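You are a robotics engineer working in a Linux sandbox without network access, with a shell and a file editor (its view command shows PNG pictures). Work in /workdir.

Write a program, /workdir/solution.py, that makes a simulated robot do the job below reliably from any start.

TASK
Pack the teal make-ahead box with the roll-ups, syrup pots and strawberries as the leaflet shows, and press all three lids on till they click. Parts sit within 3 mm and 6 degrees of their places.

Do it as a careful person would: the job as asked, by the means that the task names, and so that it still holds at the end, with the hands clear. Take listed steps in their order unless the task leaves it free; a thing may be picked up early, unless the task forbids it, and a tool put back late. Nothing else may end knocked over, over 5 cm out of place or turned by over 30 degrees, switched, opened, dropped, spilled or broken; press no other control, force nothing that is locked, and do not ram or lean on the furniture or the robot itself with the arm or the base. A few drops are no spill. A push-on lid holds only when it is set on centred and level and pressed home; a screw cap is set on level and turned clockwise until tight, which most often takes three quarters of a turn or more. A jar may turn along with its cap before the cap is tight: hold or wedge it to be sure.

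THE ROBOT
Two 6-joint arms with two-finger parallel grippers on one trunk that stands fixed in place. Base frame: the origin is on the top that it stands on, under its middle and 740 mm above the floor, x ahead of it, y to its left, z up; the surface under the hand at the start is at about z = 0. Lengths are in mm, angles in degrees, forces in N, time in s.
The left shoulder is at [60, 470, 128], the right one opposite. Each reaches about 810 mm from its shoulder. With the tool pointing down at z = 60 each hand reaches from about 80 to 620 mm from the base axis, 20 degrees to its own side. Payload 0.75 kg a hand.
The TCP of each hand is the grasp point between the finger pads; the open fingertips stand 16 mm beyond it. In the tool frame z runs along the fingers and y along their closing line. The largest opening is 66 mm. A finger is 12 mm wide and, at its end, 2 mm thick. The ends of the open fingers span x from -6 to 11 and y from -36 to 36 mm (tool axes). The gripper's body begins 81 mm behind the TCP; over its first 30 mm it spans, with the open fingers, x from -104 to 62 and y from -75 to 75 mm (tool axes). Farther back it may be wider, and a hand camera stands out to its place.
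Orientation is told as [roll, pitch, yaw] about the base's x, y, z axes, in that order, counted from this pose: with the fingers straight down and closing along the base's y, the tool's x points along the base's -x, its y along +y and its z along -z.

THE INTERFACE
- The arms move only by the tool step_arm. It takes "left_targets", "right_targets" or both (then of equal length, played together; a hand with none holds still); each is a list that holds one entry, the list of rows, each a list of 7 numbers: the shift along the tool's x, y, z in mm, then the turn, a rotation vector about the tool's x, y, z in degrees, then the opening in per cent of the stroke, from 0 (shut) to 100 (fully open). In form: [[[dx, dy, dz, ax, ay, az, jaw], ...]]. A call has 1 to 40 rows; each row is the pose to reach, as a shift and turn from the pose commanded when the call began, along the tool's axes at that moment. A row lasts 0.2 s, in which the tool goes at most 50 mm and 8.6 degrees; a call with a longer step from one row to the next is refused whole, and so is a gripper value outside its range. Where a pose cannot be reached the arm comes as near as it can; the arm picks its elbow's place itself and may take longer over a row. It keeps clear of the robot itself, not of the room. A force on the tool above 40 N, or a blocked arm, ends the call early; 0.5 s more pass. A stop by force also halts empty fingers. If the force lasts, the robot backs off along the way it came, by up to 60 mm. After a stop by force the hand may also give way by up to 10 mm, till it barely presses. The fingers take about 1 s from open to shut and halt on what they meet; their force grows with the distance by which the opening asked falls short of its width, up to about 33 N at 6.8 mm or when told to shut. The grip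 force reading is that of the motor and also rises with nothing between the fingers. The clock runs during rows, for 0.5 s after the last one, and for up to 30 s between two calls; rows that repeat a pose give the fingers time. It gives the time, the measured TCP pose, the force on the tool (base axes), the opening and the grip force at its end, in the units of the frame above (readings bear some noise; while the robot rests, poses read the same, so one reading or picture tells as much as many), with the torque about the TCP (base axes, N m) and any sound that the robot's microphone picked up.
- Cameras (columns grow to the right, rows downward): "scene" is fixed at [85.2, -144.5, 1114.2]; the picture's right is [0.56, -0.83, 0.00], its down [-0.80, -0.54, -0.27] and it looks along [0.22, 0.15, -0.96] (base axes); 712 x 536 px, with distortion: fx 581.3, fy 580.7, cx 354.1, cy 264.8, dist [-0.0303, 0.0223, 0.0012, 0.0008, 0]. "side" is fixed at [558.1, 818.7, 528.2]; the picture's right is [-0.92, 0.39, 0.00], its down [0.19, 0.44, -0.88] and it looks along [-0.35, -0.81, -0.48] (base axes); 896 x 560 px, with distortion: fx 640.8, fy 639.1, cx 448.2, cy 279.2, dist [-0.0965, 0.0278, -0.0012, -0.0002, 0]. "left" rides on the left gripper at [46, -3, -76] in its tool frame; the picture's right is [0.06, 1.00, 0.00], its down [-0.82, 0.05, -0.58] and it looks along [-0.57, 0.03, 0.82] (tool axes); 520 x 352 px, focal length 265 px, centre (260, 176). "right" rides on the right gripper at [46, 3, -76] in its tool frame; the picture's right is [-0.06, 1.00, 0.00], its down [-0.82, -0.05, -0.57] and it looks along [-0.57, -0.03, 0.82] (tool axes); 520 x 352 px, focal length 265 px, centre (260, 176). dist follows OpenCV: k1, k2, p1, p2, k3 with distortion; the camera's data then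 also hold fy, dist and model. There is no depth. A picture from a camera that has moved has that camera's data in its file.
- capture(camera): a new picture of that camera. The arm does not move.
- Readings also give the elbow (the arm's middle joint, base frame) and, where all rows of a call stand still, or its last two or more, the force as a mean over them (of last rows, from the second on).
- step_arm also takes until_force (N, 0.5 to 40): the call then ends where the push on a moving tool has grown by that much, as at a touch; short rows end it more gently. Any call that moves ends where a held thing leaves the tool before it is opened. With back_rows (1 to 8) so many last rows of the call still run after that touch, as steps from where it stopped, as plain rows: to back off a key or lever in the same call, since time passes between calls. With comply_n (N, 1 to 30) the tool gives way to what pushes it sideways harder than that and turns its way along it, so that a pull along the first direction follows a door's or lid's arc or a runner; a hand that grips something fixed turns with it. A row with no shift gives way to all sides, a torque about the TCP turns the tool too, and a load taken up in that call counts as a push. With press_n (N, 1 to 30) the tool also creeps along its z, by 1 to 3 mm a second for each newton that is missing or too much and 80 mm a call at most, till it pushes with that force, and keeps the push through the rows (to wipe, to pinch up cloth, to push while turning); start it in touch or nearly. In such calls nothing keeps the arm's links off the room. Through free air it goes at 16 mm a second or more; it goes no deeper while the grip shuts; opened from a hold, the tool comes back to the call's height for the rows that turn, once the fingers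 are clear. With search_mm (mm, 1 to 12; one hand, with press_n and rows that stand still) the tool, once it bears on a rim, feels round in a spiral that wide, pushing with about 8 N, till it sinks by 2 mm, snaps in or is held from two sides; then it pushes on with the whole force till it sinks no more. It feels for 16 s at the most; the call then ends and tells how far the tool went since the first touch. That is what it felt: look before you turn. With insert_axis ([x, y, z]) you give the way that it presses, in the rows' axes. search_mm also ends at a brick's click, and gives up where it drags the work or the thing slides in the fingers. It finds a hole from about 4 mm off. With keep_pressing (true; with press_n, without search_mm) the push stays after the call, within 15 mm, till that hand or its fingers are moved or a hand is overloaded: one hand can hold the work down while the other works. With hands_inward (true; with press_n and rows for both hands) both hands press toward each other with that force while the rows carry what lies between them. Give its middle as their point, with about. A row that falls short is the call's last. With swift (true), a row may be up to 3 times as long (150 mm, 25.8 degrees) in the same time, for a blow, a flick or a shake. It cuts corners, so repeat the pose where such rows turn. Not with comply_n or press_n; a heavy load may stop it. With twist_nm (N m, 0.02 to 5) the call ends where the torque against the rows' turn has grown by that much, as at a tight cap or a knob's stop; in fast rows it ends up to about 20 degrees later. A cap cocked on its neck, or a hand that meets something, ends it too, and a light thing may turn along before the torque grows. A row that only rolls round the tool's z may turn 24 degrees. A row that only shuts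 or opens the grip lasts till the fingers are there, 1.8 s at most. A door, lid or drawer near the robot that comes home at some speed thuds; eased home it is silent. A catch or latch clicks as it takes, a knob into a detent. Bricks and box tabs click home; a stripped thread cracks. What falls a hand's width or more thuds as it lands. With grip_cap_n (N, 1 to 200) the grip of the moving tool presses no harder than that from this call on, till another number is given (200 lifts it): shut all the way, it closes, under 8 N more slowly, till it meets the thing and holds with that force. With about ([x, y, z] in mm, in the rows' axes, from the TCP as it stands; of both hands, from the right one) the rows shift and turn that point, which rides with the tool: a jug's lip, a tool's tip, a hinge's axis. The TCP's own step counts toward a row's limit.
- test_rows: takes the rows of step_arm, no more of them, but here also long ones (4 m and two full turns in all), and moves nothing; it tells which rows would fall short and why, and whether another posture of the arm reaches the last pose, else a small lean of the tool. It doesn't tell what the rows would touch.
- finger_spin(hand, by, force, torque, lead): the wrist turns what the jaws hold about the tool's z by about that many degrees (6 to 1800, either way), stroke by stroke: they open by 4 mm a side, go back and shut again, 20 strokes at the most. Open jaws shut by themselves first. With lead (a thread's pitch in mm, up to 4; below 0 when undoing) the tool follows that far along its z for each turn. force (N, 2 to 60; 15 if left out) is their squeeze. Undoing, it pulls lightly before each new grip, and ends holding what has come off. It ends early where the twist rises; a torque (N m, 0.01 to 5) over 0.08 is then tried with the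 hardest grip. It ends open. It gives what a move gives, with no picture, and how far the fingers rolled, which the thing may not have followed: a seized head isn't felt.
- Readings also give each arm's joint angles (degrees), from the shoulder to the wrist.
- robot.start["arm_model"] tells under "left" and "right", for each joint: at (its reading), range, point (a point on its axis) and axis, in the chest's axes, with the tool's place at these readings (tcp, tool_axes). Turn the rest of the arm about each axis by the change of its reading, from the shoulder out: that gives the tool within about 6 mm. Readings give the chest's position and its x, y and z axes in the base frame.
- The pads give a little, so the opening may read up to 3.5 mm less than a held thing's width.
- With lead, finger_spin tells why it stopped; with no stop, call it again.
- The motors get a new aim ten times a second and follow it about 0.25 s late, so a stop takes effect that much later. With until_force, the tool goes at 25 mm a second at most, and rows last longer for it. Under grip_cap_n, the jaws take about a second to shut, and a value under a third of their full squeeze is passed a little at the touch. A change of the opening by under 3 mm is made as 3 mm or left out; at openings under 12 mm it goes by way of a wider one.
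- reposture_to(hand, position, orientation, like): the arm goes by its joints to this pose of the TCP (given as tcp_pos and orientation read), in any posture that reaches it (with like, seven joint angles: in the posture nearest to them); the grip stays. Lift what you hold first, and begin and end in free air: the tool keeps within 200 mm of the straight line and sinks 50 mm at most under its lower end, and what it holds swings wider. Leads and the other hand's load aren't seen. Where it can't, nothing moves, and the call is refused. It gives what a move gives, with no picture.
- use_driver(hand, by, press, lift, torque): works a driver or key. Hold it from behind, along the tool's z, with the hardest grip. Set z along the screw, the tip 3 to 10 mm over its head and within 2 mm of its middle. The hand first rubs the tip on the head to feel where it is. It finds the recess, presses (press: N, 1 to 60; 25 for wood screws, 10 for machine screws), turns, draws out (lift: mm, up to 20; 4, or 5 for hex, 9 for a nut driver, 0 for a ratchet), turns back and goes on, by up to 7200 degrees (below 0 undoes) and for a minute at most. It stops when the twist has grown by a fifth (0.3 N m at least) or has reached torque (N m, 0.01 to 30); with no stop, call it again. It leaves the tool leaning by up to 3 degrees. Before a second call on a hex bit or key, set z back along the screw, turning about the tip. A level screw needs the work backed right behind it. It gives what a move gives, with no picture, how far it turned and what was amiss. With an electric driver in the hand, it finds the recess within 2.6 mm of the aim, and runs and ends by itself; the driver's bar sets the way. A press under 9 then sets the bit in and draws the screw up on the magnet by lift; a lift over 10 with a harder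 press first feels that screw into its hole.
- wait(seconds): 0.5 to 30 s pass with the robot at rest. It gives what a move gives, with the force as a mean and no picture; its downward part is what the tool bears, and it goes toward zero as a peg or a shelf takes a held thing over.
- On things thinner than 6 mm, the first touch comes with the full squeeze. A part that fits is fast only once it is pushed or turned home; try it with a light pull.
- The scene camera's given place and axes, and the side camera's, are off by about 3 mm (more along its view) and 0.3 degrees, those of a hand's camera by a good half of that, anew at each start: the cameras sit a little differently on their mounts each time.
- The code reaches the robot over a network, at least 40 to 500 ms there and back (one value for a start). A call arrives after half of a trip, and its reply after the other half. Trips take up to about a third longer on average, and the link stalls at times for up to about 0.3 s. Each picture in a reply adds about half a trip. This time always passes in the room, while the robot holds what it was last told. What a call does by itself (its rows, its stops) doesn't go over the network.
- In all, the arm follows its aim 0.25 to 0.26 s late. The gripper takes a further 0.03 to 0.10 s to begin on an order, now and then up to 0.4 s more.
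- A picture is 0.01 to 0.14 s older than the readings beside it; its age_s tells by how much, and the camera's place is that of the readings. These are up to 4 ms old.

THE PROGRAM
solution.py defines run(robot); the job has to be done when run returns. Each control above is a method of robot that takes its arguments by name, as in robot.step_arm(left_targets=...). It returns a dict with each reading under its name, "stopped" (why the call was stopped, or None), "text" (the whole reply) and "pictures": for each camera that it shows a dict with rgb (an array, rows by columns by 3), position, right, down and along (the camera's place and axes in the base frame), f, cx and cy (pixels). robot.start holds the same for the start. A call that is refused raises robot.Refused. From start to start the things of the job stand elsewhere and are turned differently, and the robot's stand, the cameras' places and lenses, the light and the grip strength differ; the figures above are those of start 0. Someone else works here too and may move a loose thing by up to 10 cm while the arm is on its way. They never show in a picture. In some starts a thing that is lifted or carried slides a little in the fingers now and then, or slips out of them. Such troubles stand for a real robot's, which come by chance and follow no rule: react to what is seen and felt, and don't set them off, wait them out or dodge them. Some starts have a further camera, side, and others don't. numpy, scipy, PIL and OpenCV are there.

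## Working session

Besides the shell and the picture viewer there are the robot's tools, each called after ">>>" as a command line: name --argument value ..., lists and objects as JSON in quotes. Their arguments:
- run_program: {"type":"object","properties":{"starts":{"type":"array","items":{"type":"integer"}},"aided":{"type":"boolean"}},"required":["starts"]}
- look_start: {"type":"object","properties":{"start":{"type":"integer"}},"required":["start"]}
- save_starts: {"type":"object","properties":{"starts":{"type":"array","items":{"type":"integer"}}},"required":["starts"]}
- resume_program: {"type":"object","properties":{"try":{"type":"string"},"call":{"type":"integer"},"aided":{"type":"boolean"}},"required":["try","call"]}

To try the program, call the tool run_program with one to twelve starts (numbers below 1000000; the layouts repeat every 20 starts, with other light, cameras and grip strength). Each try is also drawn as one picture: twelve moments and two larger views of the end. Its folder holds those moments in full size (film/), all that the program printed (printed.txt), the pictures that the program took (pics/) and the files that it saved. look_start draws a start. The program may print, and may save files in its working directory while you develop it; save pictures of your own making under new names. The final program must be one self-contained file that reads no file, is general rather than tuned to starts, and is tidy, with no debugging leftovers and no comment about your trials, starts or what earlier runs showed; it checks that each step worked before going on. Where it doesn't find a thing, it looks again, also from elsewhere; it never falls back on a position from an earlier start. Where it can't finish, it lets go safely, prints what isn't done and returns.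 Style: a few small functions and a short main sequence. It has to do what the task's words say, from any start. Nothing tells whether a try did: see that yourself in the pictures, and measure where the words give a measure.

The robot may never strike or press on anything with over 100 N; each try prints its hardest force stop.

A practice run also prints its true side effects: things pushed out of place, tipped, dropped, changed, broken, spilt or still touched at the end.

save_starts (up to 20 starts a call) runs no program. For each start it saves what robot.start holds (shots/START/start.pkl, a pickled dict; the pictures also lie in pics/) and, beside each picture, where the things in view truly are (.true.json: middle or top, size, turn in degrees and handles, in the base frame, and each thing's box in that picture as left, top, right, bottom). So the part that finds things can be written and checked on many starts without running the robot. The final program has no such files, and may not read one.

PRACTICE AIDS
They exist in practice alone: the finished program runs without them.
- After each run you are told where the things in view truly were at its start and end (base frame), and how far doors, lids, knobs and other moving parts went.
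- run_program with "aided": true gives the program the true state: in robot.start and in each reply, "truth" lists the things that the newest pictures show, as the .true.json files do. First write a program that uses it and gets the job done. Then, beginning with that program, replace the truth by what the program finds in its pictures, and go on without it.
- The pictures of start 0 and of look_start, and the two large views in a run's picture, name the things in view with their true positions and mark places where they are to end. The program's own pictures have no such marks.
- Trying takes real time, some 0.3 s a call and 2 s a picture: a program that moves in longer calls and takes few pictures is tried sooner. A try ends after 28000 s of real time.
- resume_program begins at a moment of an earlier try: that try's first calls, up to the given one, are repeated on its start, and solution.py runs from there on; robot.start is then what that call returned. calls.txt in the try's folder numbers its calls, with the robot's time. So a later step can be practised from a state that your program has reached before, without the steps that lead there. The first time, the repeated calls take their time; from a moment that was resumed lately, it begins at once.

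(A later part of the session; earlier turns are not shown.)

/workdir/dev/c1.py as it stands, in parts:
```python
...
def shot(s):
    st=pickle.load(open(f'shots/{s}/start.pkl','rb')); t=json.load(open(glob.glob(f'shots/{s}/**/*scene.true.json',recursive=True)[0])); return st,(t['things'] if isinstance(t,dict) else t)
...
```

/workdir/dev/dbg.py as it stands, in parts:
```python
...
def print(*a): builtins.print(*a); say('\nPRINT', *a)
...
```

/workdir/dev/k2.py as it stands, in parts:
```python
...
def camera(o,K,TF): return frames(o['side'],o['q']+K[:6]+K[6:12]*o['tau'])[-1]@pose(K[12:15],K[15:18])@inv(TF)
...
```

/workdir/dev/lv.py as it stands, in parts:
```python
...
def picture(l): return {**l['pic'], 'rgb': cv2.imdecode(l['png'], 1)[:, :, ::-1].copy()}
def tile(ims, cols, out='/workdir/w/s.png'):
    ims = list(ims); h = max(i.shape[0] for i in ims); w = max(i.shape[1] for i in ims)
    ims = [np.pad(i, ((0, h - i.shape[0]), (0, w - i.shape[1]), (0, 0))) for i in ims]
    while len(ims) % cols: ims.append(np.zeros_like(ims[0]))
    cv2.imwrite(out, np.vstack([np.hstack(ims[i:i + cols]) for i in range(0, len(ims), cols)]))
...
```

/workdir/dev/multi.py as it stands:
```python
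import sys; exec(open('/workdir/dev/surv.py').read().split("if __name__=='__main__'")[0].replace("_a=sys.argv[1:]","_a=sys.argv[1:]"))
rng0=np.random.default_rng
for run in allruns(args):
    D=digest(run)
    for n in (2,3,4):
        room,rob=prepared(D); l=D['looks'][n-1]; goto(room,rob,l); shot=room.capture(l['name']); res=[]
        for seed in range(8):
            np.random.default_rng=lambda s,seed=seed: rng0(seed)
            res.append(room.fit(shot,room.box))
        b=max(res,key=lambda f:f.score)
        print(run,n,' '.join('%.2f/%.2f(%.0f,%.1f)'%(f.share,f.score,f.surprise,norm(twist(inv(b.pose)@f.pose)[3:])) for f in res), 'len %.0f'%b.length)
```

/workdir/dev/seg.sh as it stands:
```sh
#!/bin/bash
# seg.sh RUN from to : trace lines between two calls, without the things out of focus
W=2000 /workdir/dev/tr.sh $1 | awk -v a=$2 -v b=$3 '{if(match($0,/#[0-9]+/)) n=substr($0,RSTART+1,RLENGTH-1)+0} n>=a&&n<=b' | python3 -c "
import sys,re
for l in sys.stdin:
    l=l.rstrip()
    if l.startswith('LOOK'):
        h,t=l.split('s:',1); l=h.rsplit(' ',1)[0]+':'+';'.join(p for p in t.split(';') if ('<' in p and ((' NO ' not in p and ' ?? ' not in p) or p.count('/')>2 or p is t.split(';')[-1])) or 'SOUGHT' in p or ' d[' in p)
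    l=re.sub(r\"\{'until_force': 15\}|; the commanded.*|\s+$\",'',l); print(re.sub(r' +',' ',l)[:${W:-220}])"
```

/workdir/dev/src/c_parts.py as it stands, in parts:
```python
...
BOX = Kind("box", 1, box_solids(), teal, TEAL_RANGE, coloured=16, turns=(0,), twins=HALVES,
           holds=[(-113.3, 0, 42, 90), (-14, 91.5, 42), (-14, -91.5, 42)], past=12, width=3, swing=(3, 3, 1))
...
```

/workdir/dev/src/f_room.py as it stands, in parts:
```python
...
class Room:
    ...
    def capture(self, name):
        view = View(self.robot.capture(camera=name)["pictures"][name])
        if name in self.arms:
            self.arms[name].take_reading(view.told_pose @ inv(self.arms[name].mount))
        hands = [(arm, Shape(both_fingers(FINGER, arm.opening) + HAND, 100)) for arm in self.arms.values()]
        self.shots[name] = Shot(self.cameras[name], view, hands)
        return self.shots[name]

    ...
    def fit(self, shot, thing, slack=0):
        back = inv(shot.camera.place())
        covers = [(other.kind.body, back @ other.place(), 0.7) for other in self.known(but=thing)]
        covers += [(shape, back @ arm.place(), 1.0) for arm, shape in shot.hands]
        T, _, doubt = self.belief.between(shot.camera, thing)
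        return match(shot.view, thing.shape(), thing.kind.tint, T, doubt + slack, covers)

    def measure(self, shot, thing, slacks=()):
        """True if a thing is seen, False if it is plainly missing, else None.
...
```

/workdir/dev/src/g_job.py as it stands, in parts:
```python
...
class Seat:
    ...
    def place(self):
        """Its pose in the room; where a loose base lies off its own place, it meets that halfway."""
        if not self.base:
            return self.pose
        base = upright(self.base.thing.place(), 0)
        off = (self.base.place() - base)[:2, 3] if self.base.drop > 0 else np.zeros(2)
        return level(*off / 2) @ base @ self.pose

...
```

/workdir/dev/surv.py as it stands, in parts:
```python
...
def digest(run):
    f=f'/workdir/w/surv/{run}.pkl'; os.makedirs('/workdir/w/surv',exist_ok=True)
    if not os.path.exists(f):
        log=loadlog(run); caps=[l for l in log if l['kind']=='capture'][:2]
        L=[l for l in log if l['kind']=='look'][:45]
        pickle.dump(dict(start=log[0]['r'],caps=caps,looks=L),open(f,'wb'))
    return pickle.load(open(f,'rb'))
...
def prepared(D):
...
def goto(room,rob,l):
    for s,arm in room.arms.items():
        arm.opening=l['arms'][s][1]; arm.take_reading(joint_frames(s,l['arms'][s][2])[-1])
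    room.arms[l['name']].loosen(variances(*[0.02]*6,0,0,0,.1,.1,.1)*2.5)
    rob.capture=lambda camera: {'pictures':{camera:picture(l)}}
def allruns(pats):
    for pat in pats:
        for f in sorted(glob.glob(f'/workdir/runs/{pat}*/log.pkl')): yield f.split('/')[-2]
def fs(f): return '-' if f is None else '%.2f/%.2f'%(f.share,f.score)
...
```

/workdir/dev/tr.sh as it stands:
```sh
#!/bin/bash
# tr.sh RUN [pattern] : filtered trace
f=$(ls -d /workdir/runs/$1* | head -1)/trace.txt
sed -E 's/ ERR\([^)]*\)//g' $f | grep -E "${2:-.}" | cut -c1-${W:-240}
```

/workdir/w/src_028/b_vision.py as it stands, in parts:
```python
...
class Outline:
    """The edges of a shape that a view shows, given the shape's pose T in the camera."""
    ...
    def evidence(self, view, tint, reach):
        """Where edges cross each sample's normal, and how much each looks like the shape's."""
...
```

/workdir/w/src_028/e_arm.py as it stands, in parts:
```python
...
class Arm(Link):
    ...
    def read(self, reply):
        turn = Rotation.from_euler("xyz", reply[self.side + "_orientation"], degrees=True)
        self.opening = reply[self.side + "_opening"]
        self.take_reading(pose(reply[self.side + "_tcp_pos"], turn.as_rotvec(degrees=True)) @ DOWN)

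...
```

```bash
cd /workdir && sed -i "1s/.*/import sys; exec(open('\/workdir\/dev\/surv.py').read().rsplit('\\\\nif __name__',1)[0])/" dev/multi.py && head -1 dev/multi.py && OMP_NUM_THREADS=1 python3 dev/multi.py 025_start14 026_start14 027_start16 028_start41 028_start50 028_start51 028_start44
```

```text
import sys; exec(open('/workdir/dev/surv.py').read().rsplit('\nif __name__',1)[0])
025_start14 2 0.91/0.57(1,0.2) 0.91/0.58(1,0.1) 0.91/0.58(1,0.0) 0.91/0.58(1,0.0) 0.90/0.58(1,0.0) 0.90/0.58(1,0.0) 0.90/0.58(1,0.0) 0.90/0.58(1,0.0) len 566
025_start14 3 0.81/0.74(1,0.6) 0.80/0.73(1,0.6) 0.80/0.73(1,0.6) 0.80/0.73(1,0.6) 0.81/0.74(1,0.6) 0.80/0.74(1,0.6) 0.82/0.74(4,0.0) 0.80/0.74(1,0.6) len 809
025_start14 4 0.59/0.63(1,0.1) 0.59/0.63(1,0.0) 0.60/0.63(1,0.0) 0.60/0.63(1,0.0) 0.60/0.63(1,0.0) 0.59/0.63(1,0.1) 0.60/0.63(1,0.0) 0.59/0.63(1,0.0) len 920
026_start14 2 0.61/0.60(1,0.0) 0.87/0.58(1,2.7) 0.63/0.60(1,1.3) 0.86/0.57(1,2.7) 0.61/0.60(1,0.0) 0.86/0.57(1,2.7) 0.87/0.57(1,2.7) 0.61/0.61(1,0.0) len 592
026_start14 3 0.87/0.77(1,0.0) 0.86/0.77(1,0.0) 0.86/0.77(1,0.0) 0.86/0.77(1,0.0) 0.86/0.77(1,0.0) 0.87/0.77(1,0.0) 0.86/0.77(1,0.0) 0.87/0.77(1,0.0) len 842
026_start14 4 0.59/0.63(2,0.1) 0.59/0.63(2,0.1) 0.59/0.63(2,0.0) 0.59/0.63(2,0.1) 0.59/0.63(2,0.1) 0.59/0.63(2,0.1) 0.59/0.63(2,0.1) 0.59/0.63(2,0.1) len 894
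027_start16 2 0.73/0.66(1,0.0) 0.73/0.66(1,0.0) 0.73/0.66(1,0.0) 0.73/0.66(1,0.0) 0.72/0.66(1,0.0) 0.72/0.66(1,0.0) 0.73/0.66(1,0.0) 0.73/0.66(1,0.0) len 589
027_start16 3 0.78/0.72(1,0.0) 0.79/0.72(1,0.0) 0.78/0.72(1,0.0) 0.79/0.72(1,0.0) 0.79/0.72(1,0.0) 0.78/0.72(1,0.0) 0.79/0.72(1,0.0) 0.79/0.72(1,0.0) len 830
027_start16 4 0.63/0.57(2,2.0) 0.64/0.57(2,1.9) 0.81/0.63(1,0.8) 0.86/0.67(2,0.0) 0.63/0.57(2,2.0) 0.86/0.67(2,0.0) 0.63/0.57(2,1.9) 0.86/0.67(2,0.0) len 925
028_start41 2 0.87/0.62(4,3.8) 0.63/0.60(1,0.5) 0.63/0.63(1,0.0) 0.63/0.63(1,0.0) 0.59/0.63(2,1.2) 0.63/0.63(1,0.0) 0.63/0.63(1,0.0) 0.63/0.64(1,0.0) len 593
028_start41 3 0.83/0.78(1,0.0) 0.83/0.78(1,0.0) 0.83/0.79(1,0.0) 0.83/0.79(1,0.0) 0.83/0.79(1,0.0) 0.83/0.79(1,0.0) 0.83/0.78(1,0.0) 0.83/0.79(1,0.0) len 781
028_start41 4 0.73/0.73(1,0.0) 0.73/0.73(1,0.0) 0.73/0.73(1,0.0) 0.73/0.73(1,0.0) 0.73/0.73(1,0.0) 0.73/0.73(1,0.0) 0.73/0.73(1,0.0) 0.73/0.73(1,0.0) len 853
028_start50 2 0.72/0.61(1,0.0) 0.72/0.61(1,0.0) 0.72/0.61(1,0.0) 0.72/0.61(1,0.0) 0.72/0.61(1,0.0) 0.72/0.61(1,0.0) 0.72/0.61(1,0.0) 0.72/0.61(1,0.0) len 594
028_start50 3 0.76/0.67(1,0.0) 0.76/0.67(1,0.0) 0.75/0.67(1,0.0) 0.76/0.67(1,0.0) 0.75/0.67(1,0.0) 0.75/0.67(1,0.0) 0.76/0.67(1,0.0) 0.75/0.67(1,0.0) len 824
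028_start50 4 0.70/0.65(3,1.6) 0.72/0.68(3,1.8) 0.73/0.68(3,1.7) 0.72/0.68(3,1.7) 0.83/0.76(1,0.0) 0.72/0.68(3,1.8) 0.83/0.75(1,0.0) 0.83/0.76(1,0.0) len 837
028_start51 2 0.79/0.63(1,0.0) 0.79/0.63(1,0.0) 0.80/0.63(1,0.0) 0.79/0.61(0,1.5) 0.80/0.63(1,0.0) 0.79/0.63(1,0.0) 0.79/0.63(1,0.0) 0.79/0.63(1,0.0) len 602
028_start51 3 0.74/0.60(0,0.6) 0.73/0.60(0,0.6) 0.73/0.60(0,0.6) 0.68/0.64(0,0.0) 0.73/0.60(0,0.6) 0.72/0.60(0,0.6) 0.73/0.60(0,0.6) 0.72/0.60(0,0.6) len 839
028_start51 4 0.78/0.67(1,0.0) 0.77/0.66(1,0.0) 0.78/0.67(1,0.0) 0.78/0.67(1,0.0) 0.77/0.66(1,0.0) 0.78/0.67(1,0.0) 0.77/0.66(1,0.0) 0.78/0.67(1,0.0) len 908
028_start44 2 0.69/0.62(2,0.1) 0.71/0.65(3,0.9) 0.78/0.67(2,0.1) 0.78/0.68(2,0.0) 0.78/0.67(2,0.0) 0.71/0.64(4,1.6) 0.71/0.64(4,1.6) 0.71/0.64(4,1.6) len 711
028_start44 3 0.77/0.68(3,0.1) 0.80/0.62(2,0.6) 0.79/0.68(3,0.0) 0.78/0.68(3,0.0) 0.78/0.61(3,0.5) 0.76/0.67(3,0.1) 0.79/0.61(2,0.6) 0.78/0.61(2,0.6) len 856
028_start44 4 0.73/0.60(7,0.0) 0.73/0.60(7,0.0) 0.61/0.57(6,0.4) 0.72/0.59(7,0.0) 0.73/0.60(7,0.0) 0.73/0.60(7,0.0) 0.72/0.59(7,0.0) 0.73/0.60(7,0.0) len 880
```

```bash
cd /workdir && cat > dev/multi2.py <<'EOF'
import sys; exec(open('/workdir/dev/surv.py').read().rsplit('\nif __name__',1)[0])
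ims=[]
def draw(room,shot,l,T,scale=2.2):
    src=picture(l)['rgb']; im=cv2.resize((255*np.clip(src/255,0,1)**.8).astype(np.uint8)[:,:,::-1],None,fx=scale,fy=scale,interpolation=cv2.INTER_CUBIC)
    back=inv(shot.camera.place()); cov=[(s,back@a.place(),1.) for a,s in shot.hands]
    o=Outline(shot.view,BOX.shape,T,cov); off,st=o.evidence(shot.view,BOX.tint,7); tot=(st*np.exp(-.5*(off/np.hypot(.6,o.play)[:,None])**2)).sum(1); c=np.minimum(tot/np.where(o.outer,.6,.45),1)
    for p,k in zip(o.pixels,c): cv2.circle(im,tuple(np.round(((p+.5)*scale-.5)*4).astype(int)),4,(0,int(255*k),int(255*(1-k))),-1,shift=2)
    return im[::-1,::-1][int(120*scale):,int(110*scale):int(420*scale)].copy()
for run in allruns(args):
    D=digest(run); room,rob=prepared(D)
    for n in (3,4,2):
        l=D['looks'][n-1]; goto(room,rob,l); shot=room.capture(l['name']); f=room.fit(shot,room.box); print(run,n,fs(f),f.surprise)
        room.measure(shot,room.box)
    ims.append(draw(room,shot,l,f.pose))
tile(ims,2)
EOF
OMP_NUM_THREADS=1 python3 dev/multi2.py 025_start14 026_start14 028_start41 028_start50
```

```text
025_start14 3 0.80/0.73 1.3566781083438142
025_start14 4 0.59/0.64 6.3592885610746706
025_start14 2 0.53/0.58 3.248570367776368
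026_start14 3 0.86/0.77 0.6173716808254921
026_start14 4 0.62/0.63 7.90127360611066
026_start14 2 0.58/0.56 7.892127698910722
028_start41 3 0.83/0.79 0.8112655671843434
028_start41 4 0.67/0.70 2.6982282256877146
028_start41 2 0.57/0.62 2.475033403814069
028_start50 3 0.75/0.67 0.9227069431703555
028_start50 4 0.81/0.71 3.7815838681804284
028_start50 2 0.68/0.56 4.747597365226464
```

View /workdir/w/s.png

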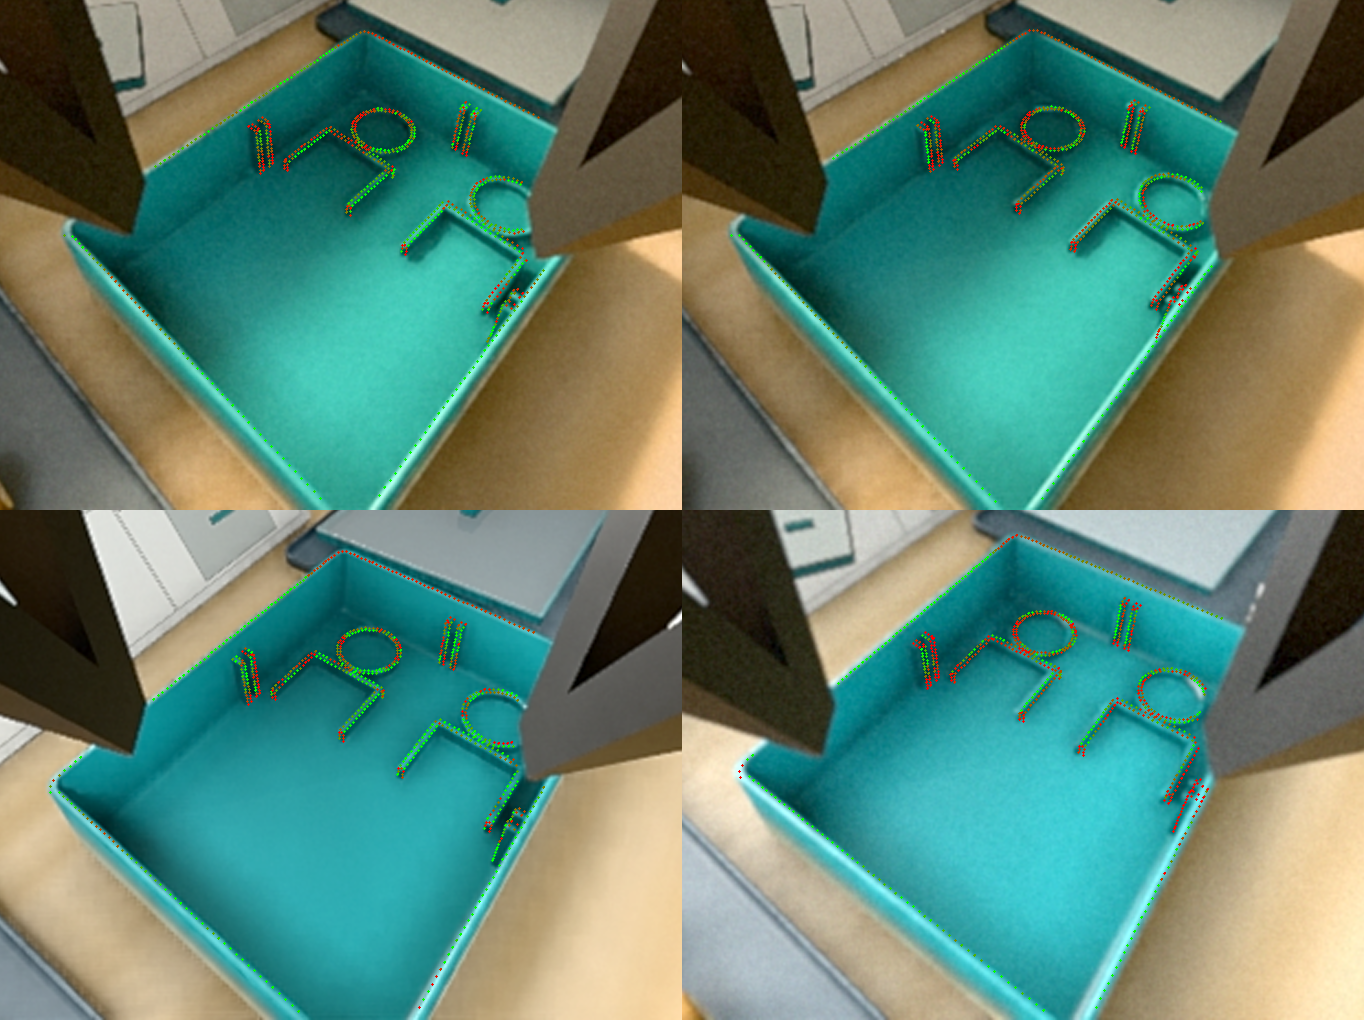

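```bash
cd /workdir && W=210 dev/seg.sh 028_start41 56 215
```

```text
 #56 t=120 r (138.9 -264.1 157.3 | -129.9 tilt 20.5) o66.0 F[0.5, 0.2, -0.2] g0.1 miss [-1.6 -1. 0.3]
LOOK 22 #57 right: short divider d[-2. -0.4 -0.1 -0. 0. -0.2]; long divider <0.97/0.97/0 0.97/0.97/0>
 #58 t=122 r (148.5 -252.2 94.5 | -129.6 tilt 20.3) o66.0 F[-0.4, -0.4, 0.5] g0.0 miss [-0.3 -0.8 0.4]
LOOK 23 #59 right: long divider <0.95/0.94/0 0.95/0.95/0>
CHECK long divider False offset [263.58 -3.91 49.72] tries 0 rel [ -52. -258.4 -3.9 0.1 0. 49.7]
-- grasp long divider right
 #60 t=125 r (148.9 -252.1 93.9 | -129.5 tilt 20.2) o28.1 F[0.7, 0.0, 1.4] g0.2
 #61 t=127 r (141.9 -259.9 64.8 | -130.1 tilt 20.0) o28.1 F[0.0, 1.0, 1.6] g0.1 miss [ 0.1 -0.2 -0.3]
LOOK 24 #62 right: long divider <0.82/0.81/0 0.82/0.81/0>
 #63 t=130 r (135.6 -266.3 40.4 | -129.6 tilt 19.8) o28.1 F[0.2, 0.6, 1.4] g0.1 miss [-0.6 0.2 -0.1]
 #64 t=131 r (135.3 -266.5 39.9 | -129.6 tilt 19.9) o11.1 F[0.2, -0.1, 1.8] g31.8 {'grip_cap_n': 200}
 #65 t=133 r (135.5 -265.1 65.1 | -129.5 tilt 19.7) o11.1 F[0.8, 0.6, -2.9] g31.9 miss [0.2 1.4 0.2]
LOOK 25 #66 right: long divider ?? <0.43/0.43/3 0.44/0.44/2 0.44/0.50/1>
-- insert long divider right
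-- carry long divider right
 #67 t=136 r (136.6 -263.8 120.5 | -129.7 tilt 19.5) o11.1 F[0.6, -1.2, -3.0] g32.1 miss [0.7 1. 0.4]
 #68 t=140 r (187.5 -12.2 121.7 | -179.5 tilt 19.8) o11.1 F[-1.2, -3.9, -1.7] g32.1 miss [-0.3 0.3 2. ]
LOOK 26 #69 right: box <0.92/0.80/4 0.95/0.82/1>; long divider <0.72/0.74/2 0.72/0.75/1>
LOOK 27 #70 left: box NO <0.09/0.13/2 0.19/0.27/5>; long divider <0.06/0.07/0 0.82/0.76/13> d[ 9.5 0.5 -10.5 0.1 -0.1 -0.1]
 #71 t=144 r (179.9 -12.3 104.8 | -179.4 tilt 20.0) o11.1 F[0.4, 1.2, 1.4] g31.8 miss [ 0.3 -0.2 -1. ]
 #72 t=145 r (180.0 -11.6 96.1 | -179.4 tilt 20.0) o11.1 F[0.4, -0.1, 1.3] g31.9 miss [0.4 0.5 0.3]
LOOK 28 #73 right: box <0.81/0.77/3 0.81/0.80/2>; long divider <0.79/0.76/1 0.79/0.78/1>
LOOK 29 #74 left: box NO <0.12/0.14/1 0.34/0.41/11>; long divider <0.91/0.84/2 0.90/0.83/1>
 #75 t=148 r (179.4 -11.2 93.7 | -179.2 tilt 20.2) o11.1 F[1.3, 0.6, 3.2] g31.6 miss [-0.7 0.6 1.7] OFF [ 1.2 42.5 0.4]
 #76 t=150 r (181.0 -11.6 87.0 | -179.3 tilt 20.0) o11.1 F[1.1, 0.4, 4.3] g31.9 miss [0.9 0.2 2.5]
LOOK 30 #77 right: box <0.74/0.78/1 0.72/0.78/1>; long divider <0.81/0.78/5 0.84/0.82/3>
LOOK 31 #78 left: box NO <0.11/0.13/0 0.35/0.41/9>; long divider <0.22/0.22/0 0.91/0.85/6> d[-3.2 0.2 -0.1 0.1 5.8 0. ]
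 #79 t=155 r (178.2 -12.4 87.2 | -179.7 tilt 14.2) o11.1 F[0.2, 1.5, 0.5] g32.1 miss [-0.6 -1.2 3.7]
LOOK 32 #80 right: box <0.90/0.83/0 0.86/0.82/0>; long divider <0.80/0.76/1 0.81/0.77/0>
LOOK 33 #81 left: box NO <0.10/0.12/2 0.35/0.41/8>; long divider <0.25/0.25/1 0.92/0.85/5> d[-3.5 0.2 -0.5 0.1 5.5 0. ]
 #82 t=160 r (177.2 -10.2 87.7 | -179.6 tilt 8.2) o11.1 F[0.9, 2.9, -0.3] g32.2 miss [-0.1 0.6 3.9]
LOOK 34 #83 right: box <0.67/0.76/1 0.67/0.76/1>; long divider <0.77/0.71/0 0.76/0.71/0>
LOOK 35 #84 left: box NO <0.09/0.11/2 0.35/0.41/8>; long divider <0.20/0.21/2 0.92/0.86/6> d[-4.8 0.2 -0.6 0.1 6. 0. ]
 #85 t=165 r (176.1 -11.4 87.0 | -179.5 tilt 2.5) o11.1 F[-0.4, 0.6, -1.1] g31.6 miss [-1. -0.8 3.3]
LOOK 36 #86 right: box <0.69/0.77/1 0.71/0.78/1>; long divider <0.78/0.72/1 0.76/0.71/1>
LOOK 37 #87 left: box NO <0.14/0.22/9 0.36/0.41/7>; long divider <0.19/0.21/1 0.93/0.87/7> d[-4.2 0.1 -0.5 0.1 6.6 0. ]
 #88 t=170 r (175.0 -10.3 87.0 | -179.3 tilt 4.2) o11.1 F[0.0, 1.2, -0.5] g32.2 miss [-1. 0.1 3.5]
LOOK 38 #89 right: box <0.56/0.75/1 0.56/0.74/1>; long divider <0.75/0.70/2 0.76/0.70/1>
LOOK 39 #90 left: box NO <0.15/0.22/8 0.35/0.41/7>; long divider <0.21/0.22/0 0.94/0.88/7> d[-4. 0.1 -0.7 0. 6.8 0.1]
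PRINT Setback: the long divider does not go in
-- recover
 #91 t=172 r (175.0 -10.3 87.1 | -179.3 tilt 4.2) o11.1 F[0.6, 0.9, -0.2] g31.6
 #92 t=174 r (176.1 -12.0 148.3 | 179.6 tilt 4.4) o11.1 F[-0.1, 0.8, -1.0] g32.2
-- insert long divider right
-- carry long divider right
 #93 t=176 r (176.3 -10.8 151.4 | 179.5 tilt 4.4) o11.1 F[-0.3, -0.7, -0.9] g32.1 miss [0.2 1.2 3.1]
 #94 t=177 r (176.3 -11.8 126.1 | -180.0 tilt 11.1) o11.1 F[0.3, 3.9, 0.4] g32.1 miss [ 1.9 -1.5 0.2]
LOOK 40 #95 right: box <0.79/0.76/2 0.80/0.77/1>; long divider <0.65/0.62/0 0.65/0.63/1>
LOOK 41 #96 left: box NO <0.22/0.24/7 0.45/0.44/9>; long divider <0.91/0.84/5 0.92/0.86/0>
 #97 t=180 r (176.4 -10.8 103.0 | -179.8 tilt 11.1) o11.1 F[0.2, 0.5, 1.0] g31.7 miss [ 1.6 -0.6 0.6]
 #98 t=182 r (176.2 -10.1 94.8 | -179.6 tilt 11.1) o11.1 F[1.1, -0.3, 4.1] g31.6 miss [1.5 0.1 2.4]
LOOK 42 #99 right: box <0.65/0.73/0 0.64/0.73/0>; long divider <0.79/0.75/1 0.83/0.78/1>
LOOK 43 #100 left: box NO <0.15/0.23/5 0.36/0.40/8>; long divider <0.79/0.74/6 0.92/0.86/0> d[-0.9 0. -0.8 0. 1.3 0. ]
 #101 t=184 r (176.5 -10.4 92.1 | 179.9 tilt 12.5) o11.2 F[1.1, 0.5, 3.7] g32.6 miss [ 1.6 -0.4 0.6] OFF [ 1.8 41.3 0.3]
 #102 t=186 r (176.8 -10.1 85.2 | 180.0 tilt 12.7) o11.2 F[0.5, 0.3, 3.5] g32.0 miss [ 2. -0.1 1.2]
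LOOK 44 #103 right: box <0.38/0.70/0 0.38/0.71/0>; long divider <0.71/0.67/3 0.75/0.71/2>
LOOK 45 #104 left: box NO <0.15/0.24/5 0.34/0.40/6>; box lid d[ 0.3 -2.2 0. -0. -0. 0.4]; long divider <0.23/0.23/1 0.95/0.88/10> d[-4.2 0. -0.4 0. 7.8 0.1]
 #105 t=191 r (170.8 -10.5 81.6 | 179.7 tilt 19.9) o11.1 F[-0.1, 0.1, 2.1] g32.2 miss [-1.9 -0.5 -1. ]
LOOK 46 #106 right: box <0.67/0.73/0 0.70/0.74/0>; long divider <0.54/0.52/1 0.71/0.68/3> d[-5.3 -0. 1.1 0. 3.7 0.1]
LOOK 47 #107 left: box NO <0.15/0.24/4 0.40/0.43/9>; long divider <0.92/0.84/16 0.93/0.85/5> d[-0.6 -0.1 -1.8 0. 6.3 -0.5]
 #108 t=196 r (169.3 -10.1 79.7 | -179.5 tilt 30.1) o11.1 F[0.0, 1.1, 2.9] g31.9 miss [-1.4 -0.3 -2.1]
LOOK 48 #109 right: box <0.55/0.68/1 0.55/0.68/0>; long divider <0.32/0.34/1 0.33/0.37/1 0.72/0.72/3> d[-7.7 -0. 2.2 -0.1 11.1 -0.2]
LOOK 49 #110 left: box NO <0.15/0.25/3 0.33/0.38/6>; long divider <0.94/0.86/4 0.94/0.87/0> d[ 2.2 0.1 -1.1 0.2 0.9 -0.2]
 #111 t=201 r (167.4 -9.2 76.4 | -178.6 tilt 42.3) o11.1 F[0.3, -0.4, 1.0] g31.9 miss [-0.2 0.2 -2.1]
LOOK 50 #112 right: box <0.53/0.61/1 0.64/0.64/1>; long divider NO <0.12/0.16/0 0.17/0.19/1 0.20/0.28/2>
LOOK 51 #113 left: box NO <0.15/0.25/2 0.33/0.38/6>; long divider <0.13/0.16/0 0.31/0.34/3 0.95/0.86/3> d[-7.4 0.1 -2.3 0.1 13. 0.2]
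 #114 t=205 r (173.6 -10.9 79.4 | 178.5 tilt 54.1) o11.2 F[-1.8, 1.6, 1.6] g31.8 ["right hand out of reach, approached as far as the arm can: row 6 (row 6: the arm would meet the robot's body; short by 3.0 mm a
LOOK 52 #115 right: box <0.94/0.82/2 0.95/0.82/2>; long divider <0.34/0.34/2 0.63/0.64/4> d[-5.1 0.3 3.1 -0.2 0.8 1. ]
LOOK 53 #116 left: box NO <0.14/0.26/2 0.34/0.40/6>; long divider <0.94/0.85/17 0.94/0.87/4> d[ 0.9 0.1 -4. 0.1 6.6 -0.1]
PRINT Setback: the long divider does not go in
-- recover
 #117 t=207 r (173.7 -11.0 79.6 | 178.4 tilt 54.3) o11.2 F[-1.5, 0.7, 1.7] g31.7 ['the right forearm leant on something, up to 8 N']
 #118 t=208 r (173.8 -11.1 79.5 | 178.4 tilt 54.3) o11.2 F[-1.1, 0.7, 2.5] g31.9 ["right hand out of reach, approached as far as the arm can: row 1 (row 1: the arm would meet the robot's body; short by 12.0 mm 
-- insert long divider right
-- carry long divider right
 #119 t=210 r (165.6 -12.3 114.9 | -176.4 tilt 55.0) o11.2 F[0.2, 0.4, -1.7] g32.0 ['the right forearm leant on something, up to 8 N'] miss [ -8.2 -1.2 -18.5]
 #120 t=218 r (195.2 -11.1 101.6 | -4.9 tilt 61.4) o11.2 F[-2.0, -3.7, 0.5] g32.0 miss [ -7.2 -1.2 -18. ]
LOOK 54 #121 right: box NO <0.01/0.03/0 0.01/0.03/0>; long divider NO <0.05/0.05/0 0.05/0.05/0 0.05/0.06/0>
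LOOK 55 #122 left: box NO <0.02/0.07/0 0.02/0.07/0>; long divider NO <0.33/0.31/8 0.42/0.39/1 0.43/0.39/0>
PRINT Setback: the box is not where it was
-- recover
 #123 t=220 r (195.3 -11.0 101.4 | -4.9 tilt 61.4) o11.2 F[-2.3, -2.8, -1.2] g32.3
 #124 t=222 r (258.7 -9.0 128.9 | -7.0 tilt 61.4) o11.2 F[-3.3, -4.5, -0.5] g31.7
LOOK 56 #125 left: SOUGHT box MISSING
 #126 t=231 r (250.7 -484.8 248.9 | -130.1 tilt 2.0) o11.2 F[0.9, -0.1, 0.8] g31.7 miss [ 0.7 5.2 -1.1]
 #127 t=234 l (160.2 102.3 217.4 | 104.7 tilt 7.2) o66.0 F[0.5, 2.6, -0.9] g0.1 miss [-0.7 0.7 -0.2]
LOOK 57 #128 left: SOUGHT box (194.7 154.6 -0.5 | -41.8 tilt 0.1)
 #129 t=239 l (90.5 153.1 207.3 | -177.0 tilt 7.2) o66.0 F[-0.3, -2.5, 0.7] g0.0 miss [0.8 0.5 0.1]
LOOK 58 #130 left: SOUGHT box (192.7 152.3 -0.4 | -42.1 tilt 0.2)
CHECK box False offset [157.51 -0.04 47.89] tries 1 rel [-157.3 7.7 -0.4 -0. 0.2 47.9]
-- fill box
-- approach box left
 #131 t=242 r (250.2 -489.4 249.7 | -130.0 tilt 0.3) o11.1 F[1.4, -0.5, 1.4] g32.0 miss [ 0.2 0.6 -0.3]
 #132 t=245 l (219.5 250.4 157.0 | 138.0 tilt 0.4) o66.0 F[1.6, -1.6, 0.9] g0.0 miss [-0.4 -0.6 0. ]
LOOK 59 #133 left: box <0.60/0.55/8 0.99/0.83/2> d[-1.9 3.8 -0.1 0. 0. -0. ]
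 #134 t=248 l (247.2 231.4 95.0 | 137.9 tilt 0.3) o66.0 F[0.1, -0.3, 0.5] g0.0 miss [ 0.2 -0.2 -1. ]
LOOK 60 #135 left: box <0.98/0.91/8 0.98/0.88/1>
CHECK box False offset [161.22 -0.04 47.73] tries 1 rel [-161. 8.1 -0.6 0. 0.2 47.7]
-- grasp box left
 #136 t=250 l (247.8 231.8 94.7 | 137.6 tilt 0.4) o19.3 F[-0.4, -0.2, 0.6] g0.1
 #137 t=252 l (246.6 231.2 76.8 | 137.5 tilt 0.1) o19.3 F[-0.3, 0.0, 1.2] g0.0 miss [ 0.1 0.1 -0.1]
LOOK 61 #138 left: box <0.98/0.86/4 0.99/0.90/0>
 #139 t=255 l (245.9 231.9 45.9 | 137.9 tilt 0.2) o19.3 F[-0.3, 0.4, 1.4] g0.1 miss [-0.4 0.9 0.5]
 #140 t=256 l (244.3 231.6 44.6 | 137.8 tilt 0.2) o3.6 F[0.1, 0.0, 4.0] g32.2 {'grip_cap_n': 200}
 #141 t=258 l (243.2 233.2 68.1 | 137.8 tilt 0.9) o3.6 F[-0.1, -0.4, -4.6] g32.2 miss [-1.2 1.6 -1.5]
LOOK 62 #142 left: box <0.90/0.90/0 0.91/0.91/0>
-- insert box left
-- carry box left
 #143 t=261 l (243.0 234.6 127.7 | 137.3 tilt 1.8) o3.6 F[0.3, -0.5, -4.9] g32.1 miss [-0.9 1.2 -1.4]
 #144 t=265 l (276.8 9.8 123.8 | 90.4 tilt 0.2) o3.6 F[-1.0, 3.4, -3.7] g32.0 miss [ 0.2 1.8 -1.3]
 #145 t=266 r (249.4 -489.4 248.9 | -130.1 tilt 0.2) o11.1 F[0.1, 0.0, 0.5] g32.1 miss [-0.6 0.6 -1.1]
LOOK 63 #146 left: box <0.81/0.81/1 0.83/0.83/0>
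LOOK 64 #147 right:
 #148 t=270 l (276.5 8.0 67.5 | 89.8 tilt 0.2) o3.6 F[-0.7, 0.0, -2.5] g31.9 miss [-0. -0. -1.6]
 #149 t=272 l (276.6 7.7 58.1 | 90.0 tilt 0.2) o3.6 F[-0.1, -1.1, -1.7] g32.0 miss [ 0.1 -0.3 -1. ]
LOOK 65 #150 left: box <0.94/0.94/0 0.94/0.94/0>
LOOK 66 #151 right:
 #152 t=274 l (276.6 8.0 56.3 | 90.0 tilt 0.2) o3.6 F[1.6, -4.1, -3.4] g32.0 miss [ 0.1 0. -0.7] OFF [ 0.2 11.6 0.2]
 #153 t=275 l (276.3 8.2 49.5 | 89.9 tilt 0.1) o3.6 F[-0.6, 0.4, -2.4] g31.8 miss [-0.2 0.2 -0.1]
LOOK 67 #154 left: box <0.93/0.93/0 0.94/0.94/0>
LOOK 68 #155 right:
 #156 t=278 l (276.4 7.6 44.8 | 89.9 tilt 0.1) o3.6 F[0.2, 0.0, -0.5] g31.9 miss [-0.1 -0.4 0.7] OFF [ 0.3 -0.2 0.2]
-- let_go box left
 #157 t=279 l (276.4 7.1 43.5 | 89.9 tilt 0.3) o18.6 F[0.6, -0.8, 1.2] g0.0
 #158 t=281 l (275.8 6.4 99.3 | 90.1 tilt 0.6) o18.6 F[-0.2, 0.4, -1.8] g0.1 miss [-0.4 -0.9 3.3]
-- approach box left
 #159 t=282 r (250.4 -489.9 251.7 | -130.1 tilt 0.1) o11.1 F[-0.9, -0.4, -2.4] g31.7 miss [0.4 0.1 1.7]
 #160 t=287 l (152.7 108.3 158.7 | -180.0 tilt 0.4) o65.8 F[1.4, -3.0, 0.3] g0.1 miss [-0.5 0.9 1.7]
LOOK 69 #161 left: box <0.98/0.91/4 0.99/0.91/4> d[ 0.6 1.8 -0.2 -0. -0. 0.1]
 #162 t=289 l (189.5 106.8 96.3 | -180.0 tilt 0.3) o65.8 F[0.5, -0.9, 0.2] g0.1 miss [-0.3 0.1 0.3]
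LOOK 70 #163 left: box <0.98/0.96/3 0.98/0.96/0>
CHECK box True offset [ 1.9 -0.05 0.06] tries 2 rel [ 1.3 1.4 -0.2 -0. -0. -0. ]
-- insert long divider right
-- carry long divider right
 #164 t=291 r (250.1 -490.1 252.9 | -130.1 tilt 0.0) o11.1 F[-0.6, -0.2, -1.8] g31.7 miss [-0.1 -0.2 1.2]
 #165 t=298 r (202.6 -15.8 120.4 | -1.0 tilt 62.5) o11.1 F[-3.1, -3.4, 0.4] g31.9 miss [-1.5 -0.5 1.4]
 #166 t=304 l (261.4 178.5 212.1 | 69.8 tilt 31.7) o65.8 F[2.4, -2.2, -0.4] g0.0 miss [ 0.5 -0.2 1.1]
LOOK 71 #167 right: box <0.89/0.84/13 0.94/0.90/4> d[-2.8 -5.9 -0.1 0.1 0. 0.6]; long divider <0.54/0.54/2 0.55/0.55/1>
LOOK 72 #168 left: box <0.38/0.36/1 0.88/0.73/8> d[ 1.1 10.5 -0.1 0. 0. -0.4]; long divider <0.60/0.53/1 0.66/0.58/1>
 #169 t=308 r (208.7 -11.8 95.2 | 0.3 tilt 63.0) o11.1 F[-2.9, -4.2, -1.3] g31.9 miss [0.3 0.8 0.7]
 #170 t=309 r (207.9 -11.6 87.2 | 0.5 tilt 63.2) o11.1 F[-0.8, 0.1, 3.7] g32.1 miss [-0.5 1.1 2.7]
LOOK 73 #171 right: box <0.92/0.84/9 0.94/0.87/5>; long divider <0.79/0.78/0 0.81/0.80/0>
LOOK 74 #172 left: box <0.80/0.74/6 0.82/0.75/5>; long divider <0.20/0.19/1 0.70/0.62/6> d[-4.8 -0.1 -1. -0.2 5.7 -0.1]
 #173 t=312 r (210.9 -11.6 91.5 | 0.3 tilt 68.8) o11.1 F[-3.1, -5.7, 10.6] g32.6 miss [4.4 0.2 9.3] OFF [ 4.4 50.1 0.6]
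 #174 t=314 r (210.7 -11.5 91.4 | 2.9 tilt 69.0) o11.1 F[-0.5, -2.3, 19.5] g32.3 miss [ 4.3 0.3 16.7]
LOOK 75 #175 right: box <0.93/0.88/1 0.94/0.90/1>; long divider <0.62/0.62/1 0.67/0.67/0>
LOOK 76 #176 left: box <0.87/0.79/4 0.88/0.79/4>; long divider <0.61/0.55/3 0.70/0.65/2>
 #177 t=319 r (210.2 -11.4 91.1 | 3.3 tilt 68.8) o11.1 F[1.2, -2.4, 17.7] g32.0 miss [ 3.4 0.6 17.6]
LOOK 77 #178 right: box <0.94/0.90/1 0.95/0.92/1>; long divider <0.70/0.70/0 0.73/0.73/0>
LOOK 78 #179 left: box <0.92/0.82/3 0.93/0.82/2>; long divider <0.65/0.59/1 0.89/0.85/8> d[-13.6 -0.1 0.4 -0.1 1. -0.1]
 #180 t=324 r (201.9 -13.9 91.9 | 3.6 tilt 69.7) o11.1 F[4.9, 0.7, 20.4] g32.6 miss [ 8.2 -2. 18.9]
LOOK 79 #181 right: box <0.91/0.91/1 0.92/0.91/1>; long divider <0.58/0.59/0 0.73/0.73/0>
LOOK 80 #182 left: box <0.92/0.80/1 0.93/0.80/1>; long divider <0.94/0.90/0 0.94/0.90/0>
 #183 t=330 r (198.6 -11.9 91.5 | 1.5 tilt 69.3) o11.1 F[2.3, -3.4, 18.5] g32.1 miss [ 5.3 0.1 18.6]
LOOK 81 #184 right: box <0.91/0.90/0 0.91/0.91/0>; long divider <0.63/0.63/0 0.78/0.78/1>
LOOK 82 #185 left: box <0.92/0.81/1 0.92/0.81/1>; long divider <0.90/0.88/0 0.90/0.88/0>
 #186 t=335 r (182.6 -11.8 70.9 | -0.5 tilt 69.3) o11.1 F[1.9, -0.1, -0.7] g31.9 miss [-10.4 0.2 -1.9]
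LOOK 83 #187 right: box <0.94/0.72/2 ->; long divider <0.56/0.56/0 0.44/0.44/0>
LOOK 84 #188 left: box <0.48/0.52/7 0.94/0.87/3> d[-0. -7.9 0. 0. 0. 0. ]; long divider <0.96/0.93/0 0.96/0.93/0> OFF [ 1.9 31.2 0.6]
 #189 t=338 r (181.1 -12.5 65.6 | -1.3 tilt 69.6) o11.1 F[3.2, 2.0, -0.2] g31.7 miss [-4.1 -1.4 -0.1] OFF [ 4.2 26.1 0.3]
 #190 t=339 r (181.1 -12.1 58.7 | -2.3 tilt 69.8) o11.1 F[-2.1, -5.4, 1.0] g31.7 miss [-4. -1. -0.] OFF [ 4.2 19.2 0.3]
 #191 t=341 r (182.1 -11.5 51.0 | -2.8 tilt 69.5) o11.1 F[-3.0, -5.6, 1.6] g31.8 miss [-3. -0.4 -0.8] OFF [ 3. 11.5 0.5]
 #192 t=342 r (183.0 -10.0 46.0 | -1.0 tilt 69.6) o11.1 F[-2.4, -4.8, 2.9] g32.3 miss [-2.1 1.1 1.2] OFF [2.3 6.4 0.4]
 #193 t=344 r (183.1 -9.9 45.5 | 0.4 tilt 69.6) o11.1 F[-4.0, -5.1, 11.8] g32.0 miss [-2. 1.2 6.7] OFF [2.5 5.9 0.5]
-- let_go long divider box right
 #194 t=345 r (183.1 -9.6 45.8 | 0.4 tilt 69.9) o28.1 F[-5.5, -9.7, 13.2] g0.0
 #195 t=348 r (256.7 -8.8 76.6 | 1.8 tilt 69.5) o28.1 F[-3.9, -5.1, 1.4] g0.0 ['right hand out of reach, approached as far as the arm can: row 11 (row 11: joint 2, 5 at its end (1 is at the shoulder); short by 
-- approach long divider right
 #197 t=359 r (122.5 14.5 122.9 | 179.5 tilt 2.2) o66.0 F[-0.2, 5.0, -0.6] g0.2 miss [-24.6 24.6 -28.1]
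 #198 t=360 r (147.5 -10.6 150.9 | 180.0 tilt 0.3) o66.0 F[1.0, 4.4, 0.7] g0.0 miss [ 0.5 -0.5 -0.1]
LOOK 85 #199 right: box NO <0.02/0.06/0 0.43/0.32/18>; long divider NO <0.05/0.05/1 0.14/0.14/6>
 #200 t=363 r (182.2 -11.5 96.2 | -179.7 tilt 0.3) o66.0 F[-0.2, -0.5, 1.7] g0.0 miss [ 0.1 -1.6 0.2]
LOOK 86 #201 right: box NO <0.02/0.06/0 0.72/0.40/21>; long divider NO <0.05/0.06/0 0.19/0.19/5>
LOOK 87 #202 left: box NO <0.05/0.08/0 0.08/0.11/0>; long divider NO <0.05/0.06/0 0.28/0.28/7>
PRINT Setback: the box is not where it was
-- recover
 #203 t=366 r (187.8 -13.1 148.3 | 179.5 tilt 2.2) o66.0 F[0.5, 0.9, -1.8] g0.1
 #204 t=371 r (250.3 -487.9 251.9 | -130.1 tilt 0.3) o66.0 F[1.4, -0.1, -0.1] g0.1 miss [0.3 2.1 1.9]
 #205 t=374 l (158.4 98.9 217.5 | 104.1 tilt 7.2) o65.8 F[-0.3, 2.1, -1.5] g0.0 miss [ 0.3 -0.8 -0.1]
LOOK 88 #206 left: SOUGHT box (200.5 26.1 -0.4 | -85.5 tilt 0.1)
 #207 t=378 l (155.1 119.6 207.8 | 117.5 tilt 7.2) o65.8 F[0.1, -2.3, 0.8] g0.0 miss [-0.2 -1.3 0.7]
LOOK 89 #208 left: SOUGHT box (200.4 27.0 -0.5 | -85.5 tilt 0.1)
-- approach long divider left
 #209 t=384 r (275.3 -176.3 212.0 | -70.0 tilt 31.9) o66.0 F[-2.3, -1.6, -0.6] g0.0 miss [ 0.3 -0.9 0.5]
 #210 t=388 l (167.0 17.6 152.3 | -175.4 tilt 0.2) o65.8 F[-0.1, 3.5, -0.6] g0.0 miss [0.2 0.7 1. ]
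LOOK 90 #211 left: box <0.95/0.84/16 0.97/0.84/6>; long divider <0.96/0.96/3 0.97/0.97/1> d[-1.8 1. 0.5 0.3 0. 0. ]
 #212 t=390 l (201.6 20.2 95.8 | -175.5 tilt 0.2) o65.8 F[0.0, -0.3, 2.4] g0.1 miss [-1.2 0.8 -0.2]
LOOK 91 #213 left: box <0.95/0.80/5 0.95/0.81/1>; long divider <0.97/0.97/0 0.97/0.97/0>
LOOK 92 #214 right: box <0.71/0.67/9 0.82/0.73/2> d[-3.4 0.2 0. 0.1 -0.1 -0.3]
CHECK long divider True offset [0.88 1.12 0.33] tries 4 rel [ -0.7 0.5 0.9 -0.2 0.5 180. ] TRUE in box (8.1 0.4 4.0 | 91.0 tilt 0.0) 0
-- fill short divider
-- approach short divider right
 #215 t=398 l (279.0 163.8 210.9 | 69.8 tilt 32.0) o65.8 F[2.6, -1.6, 0.8] g0.1 miss [-0.4 0.6 -0.1]
```

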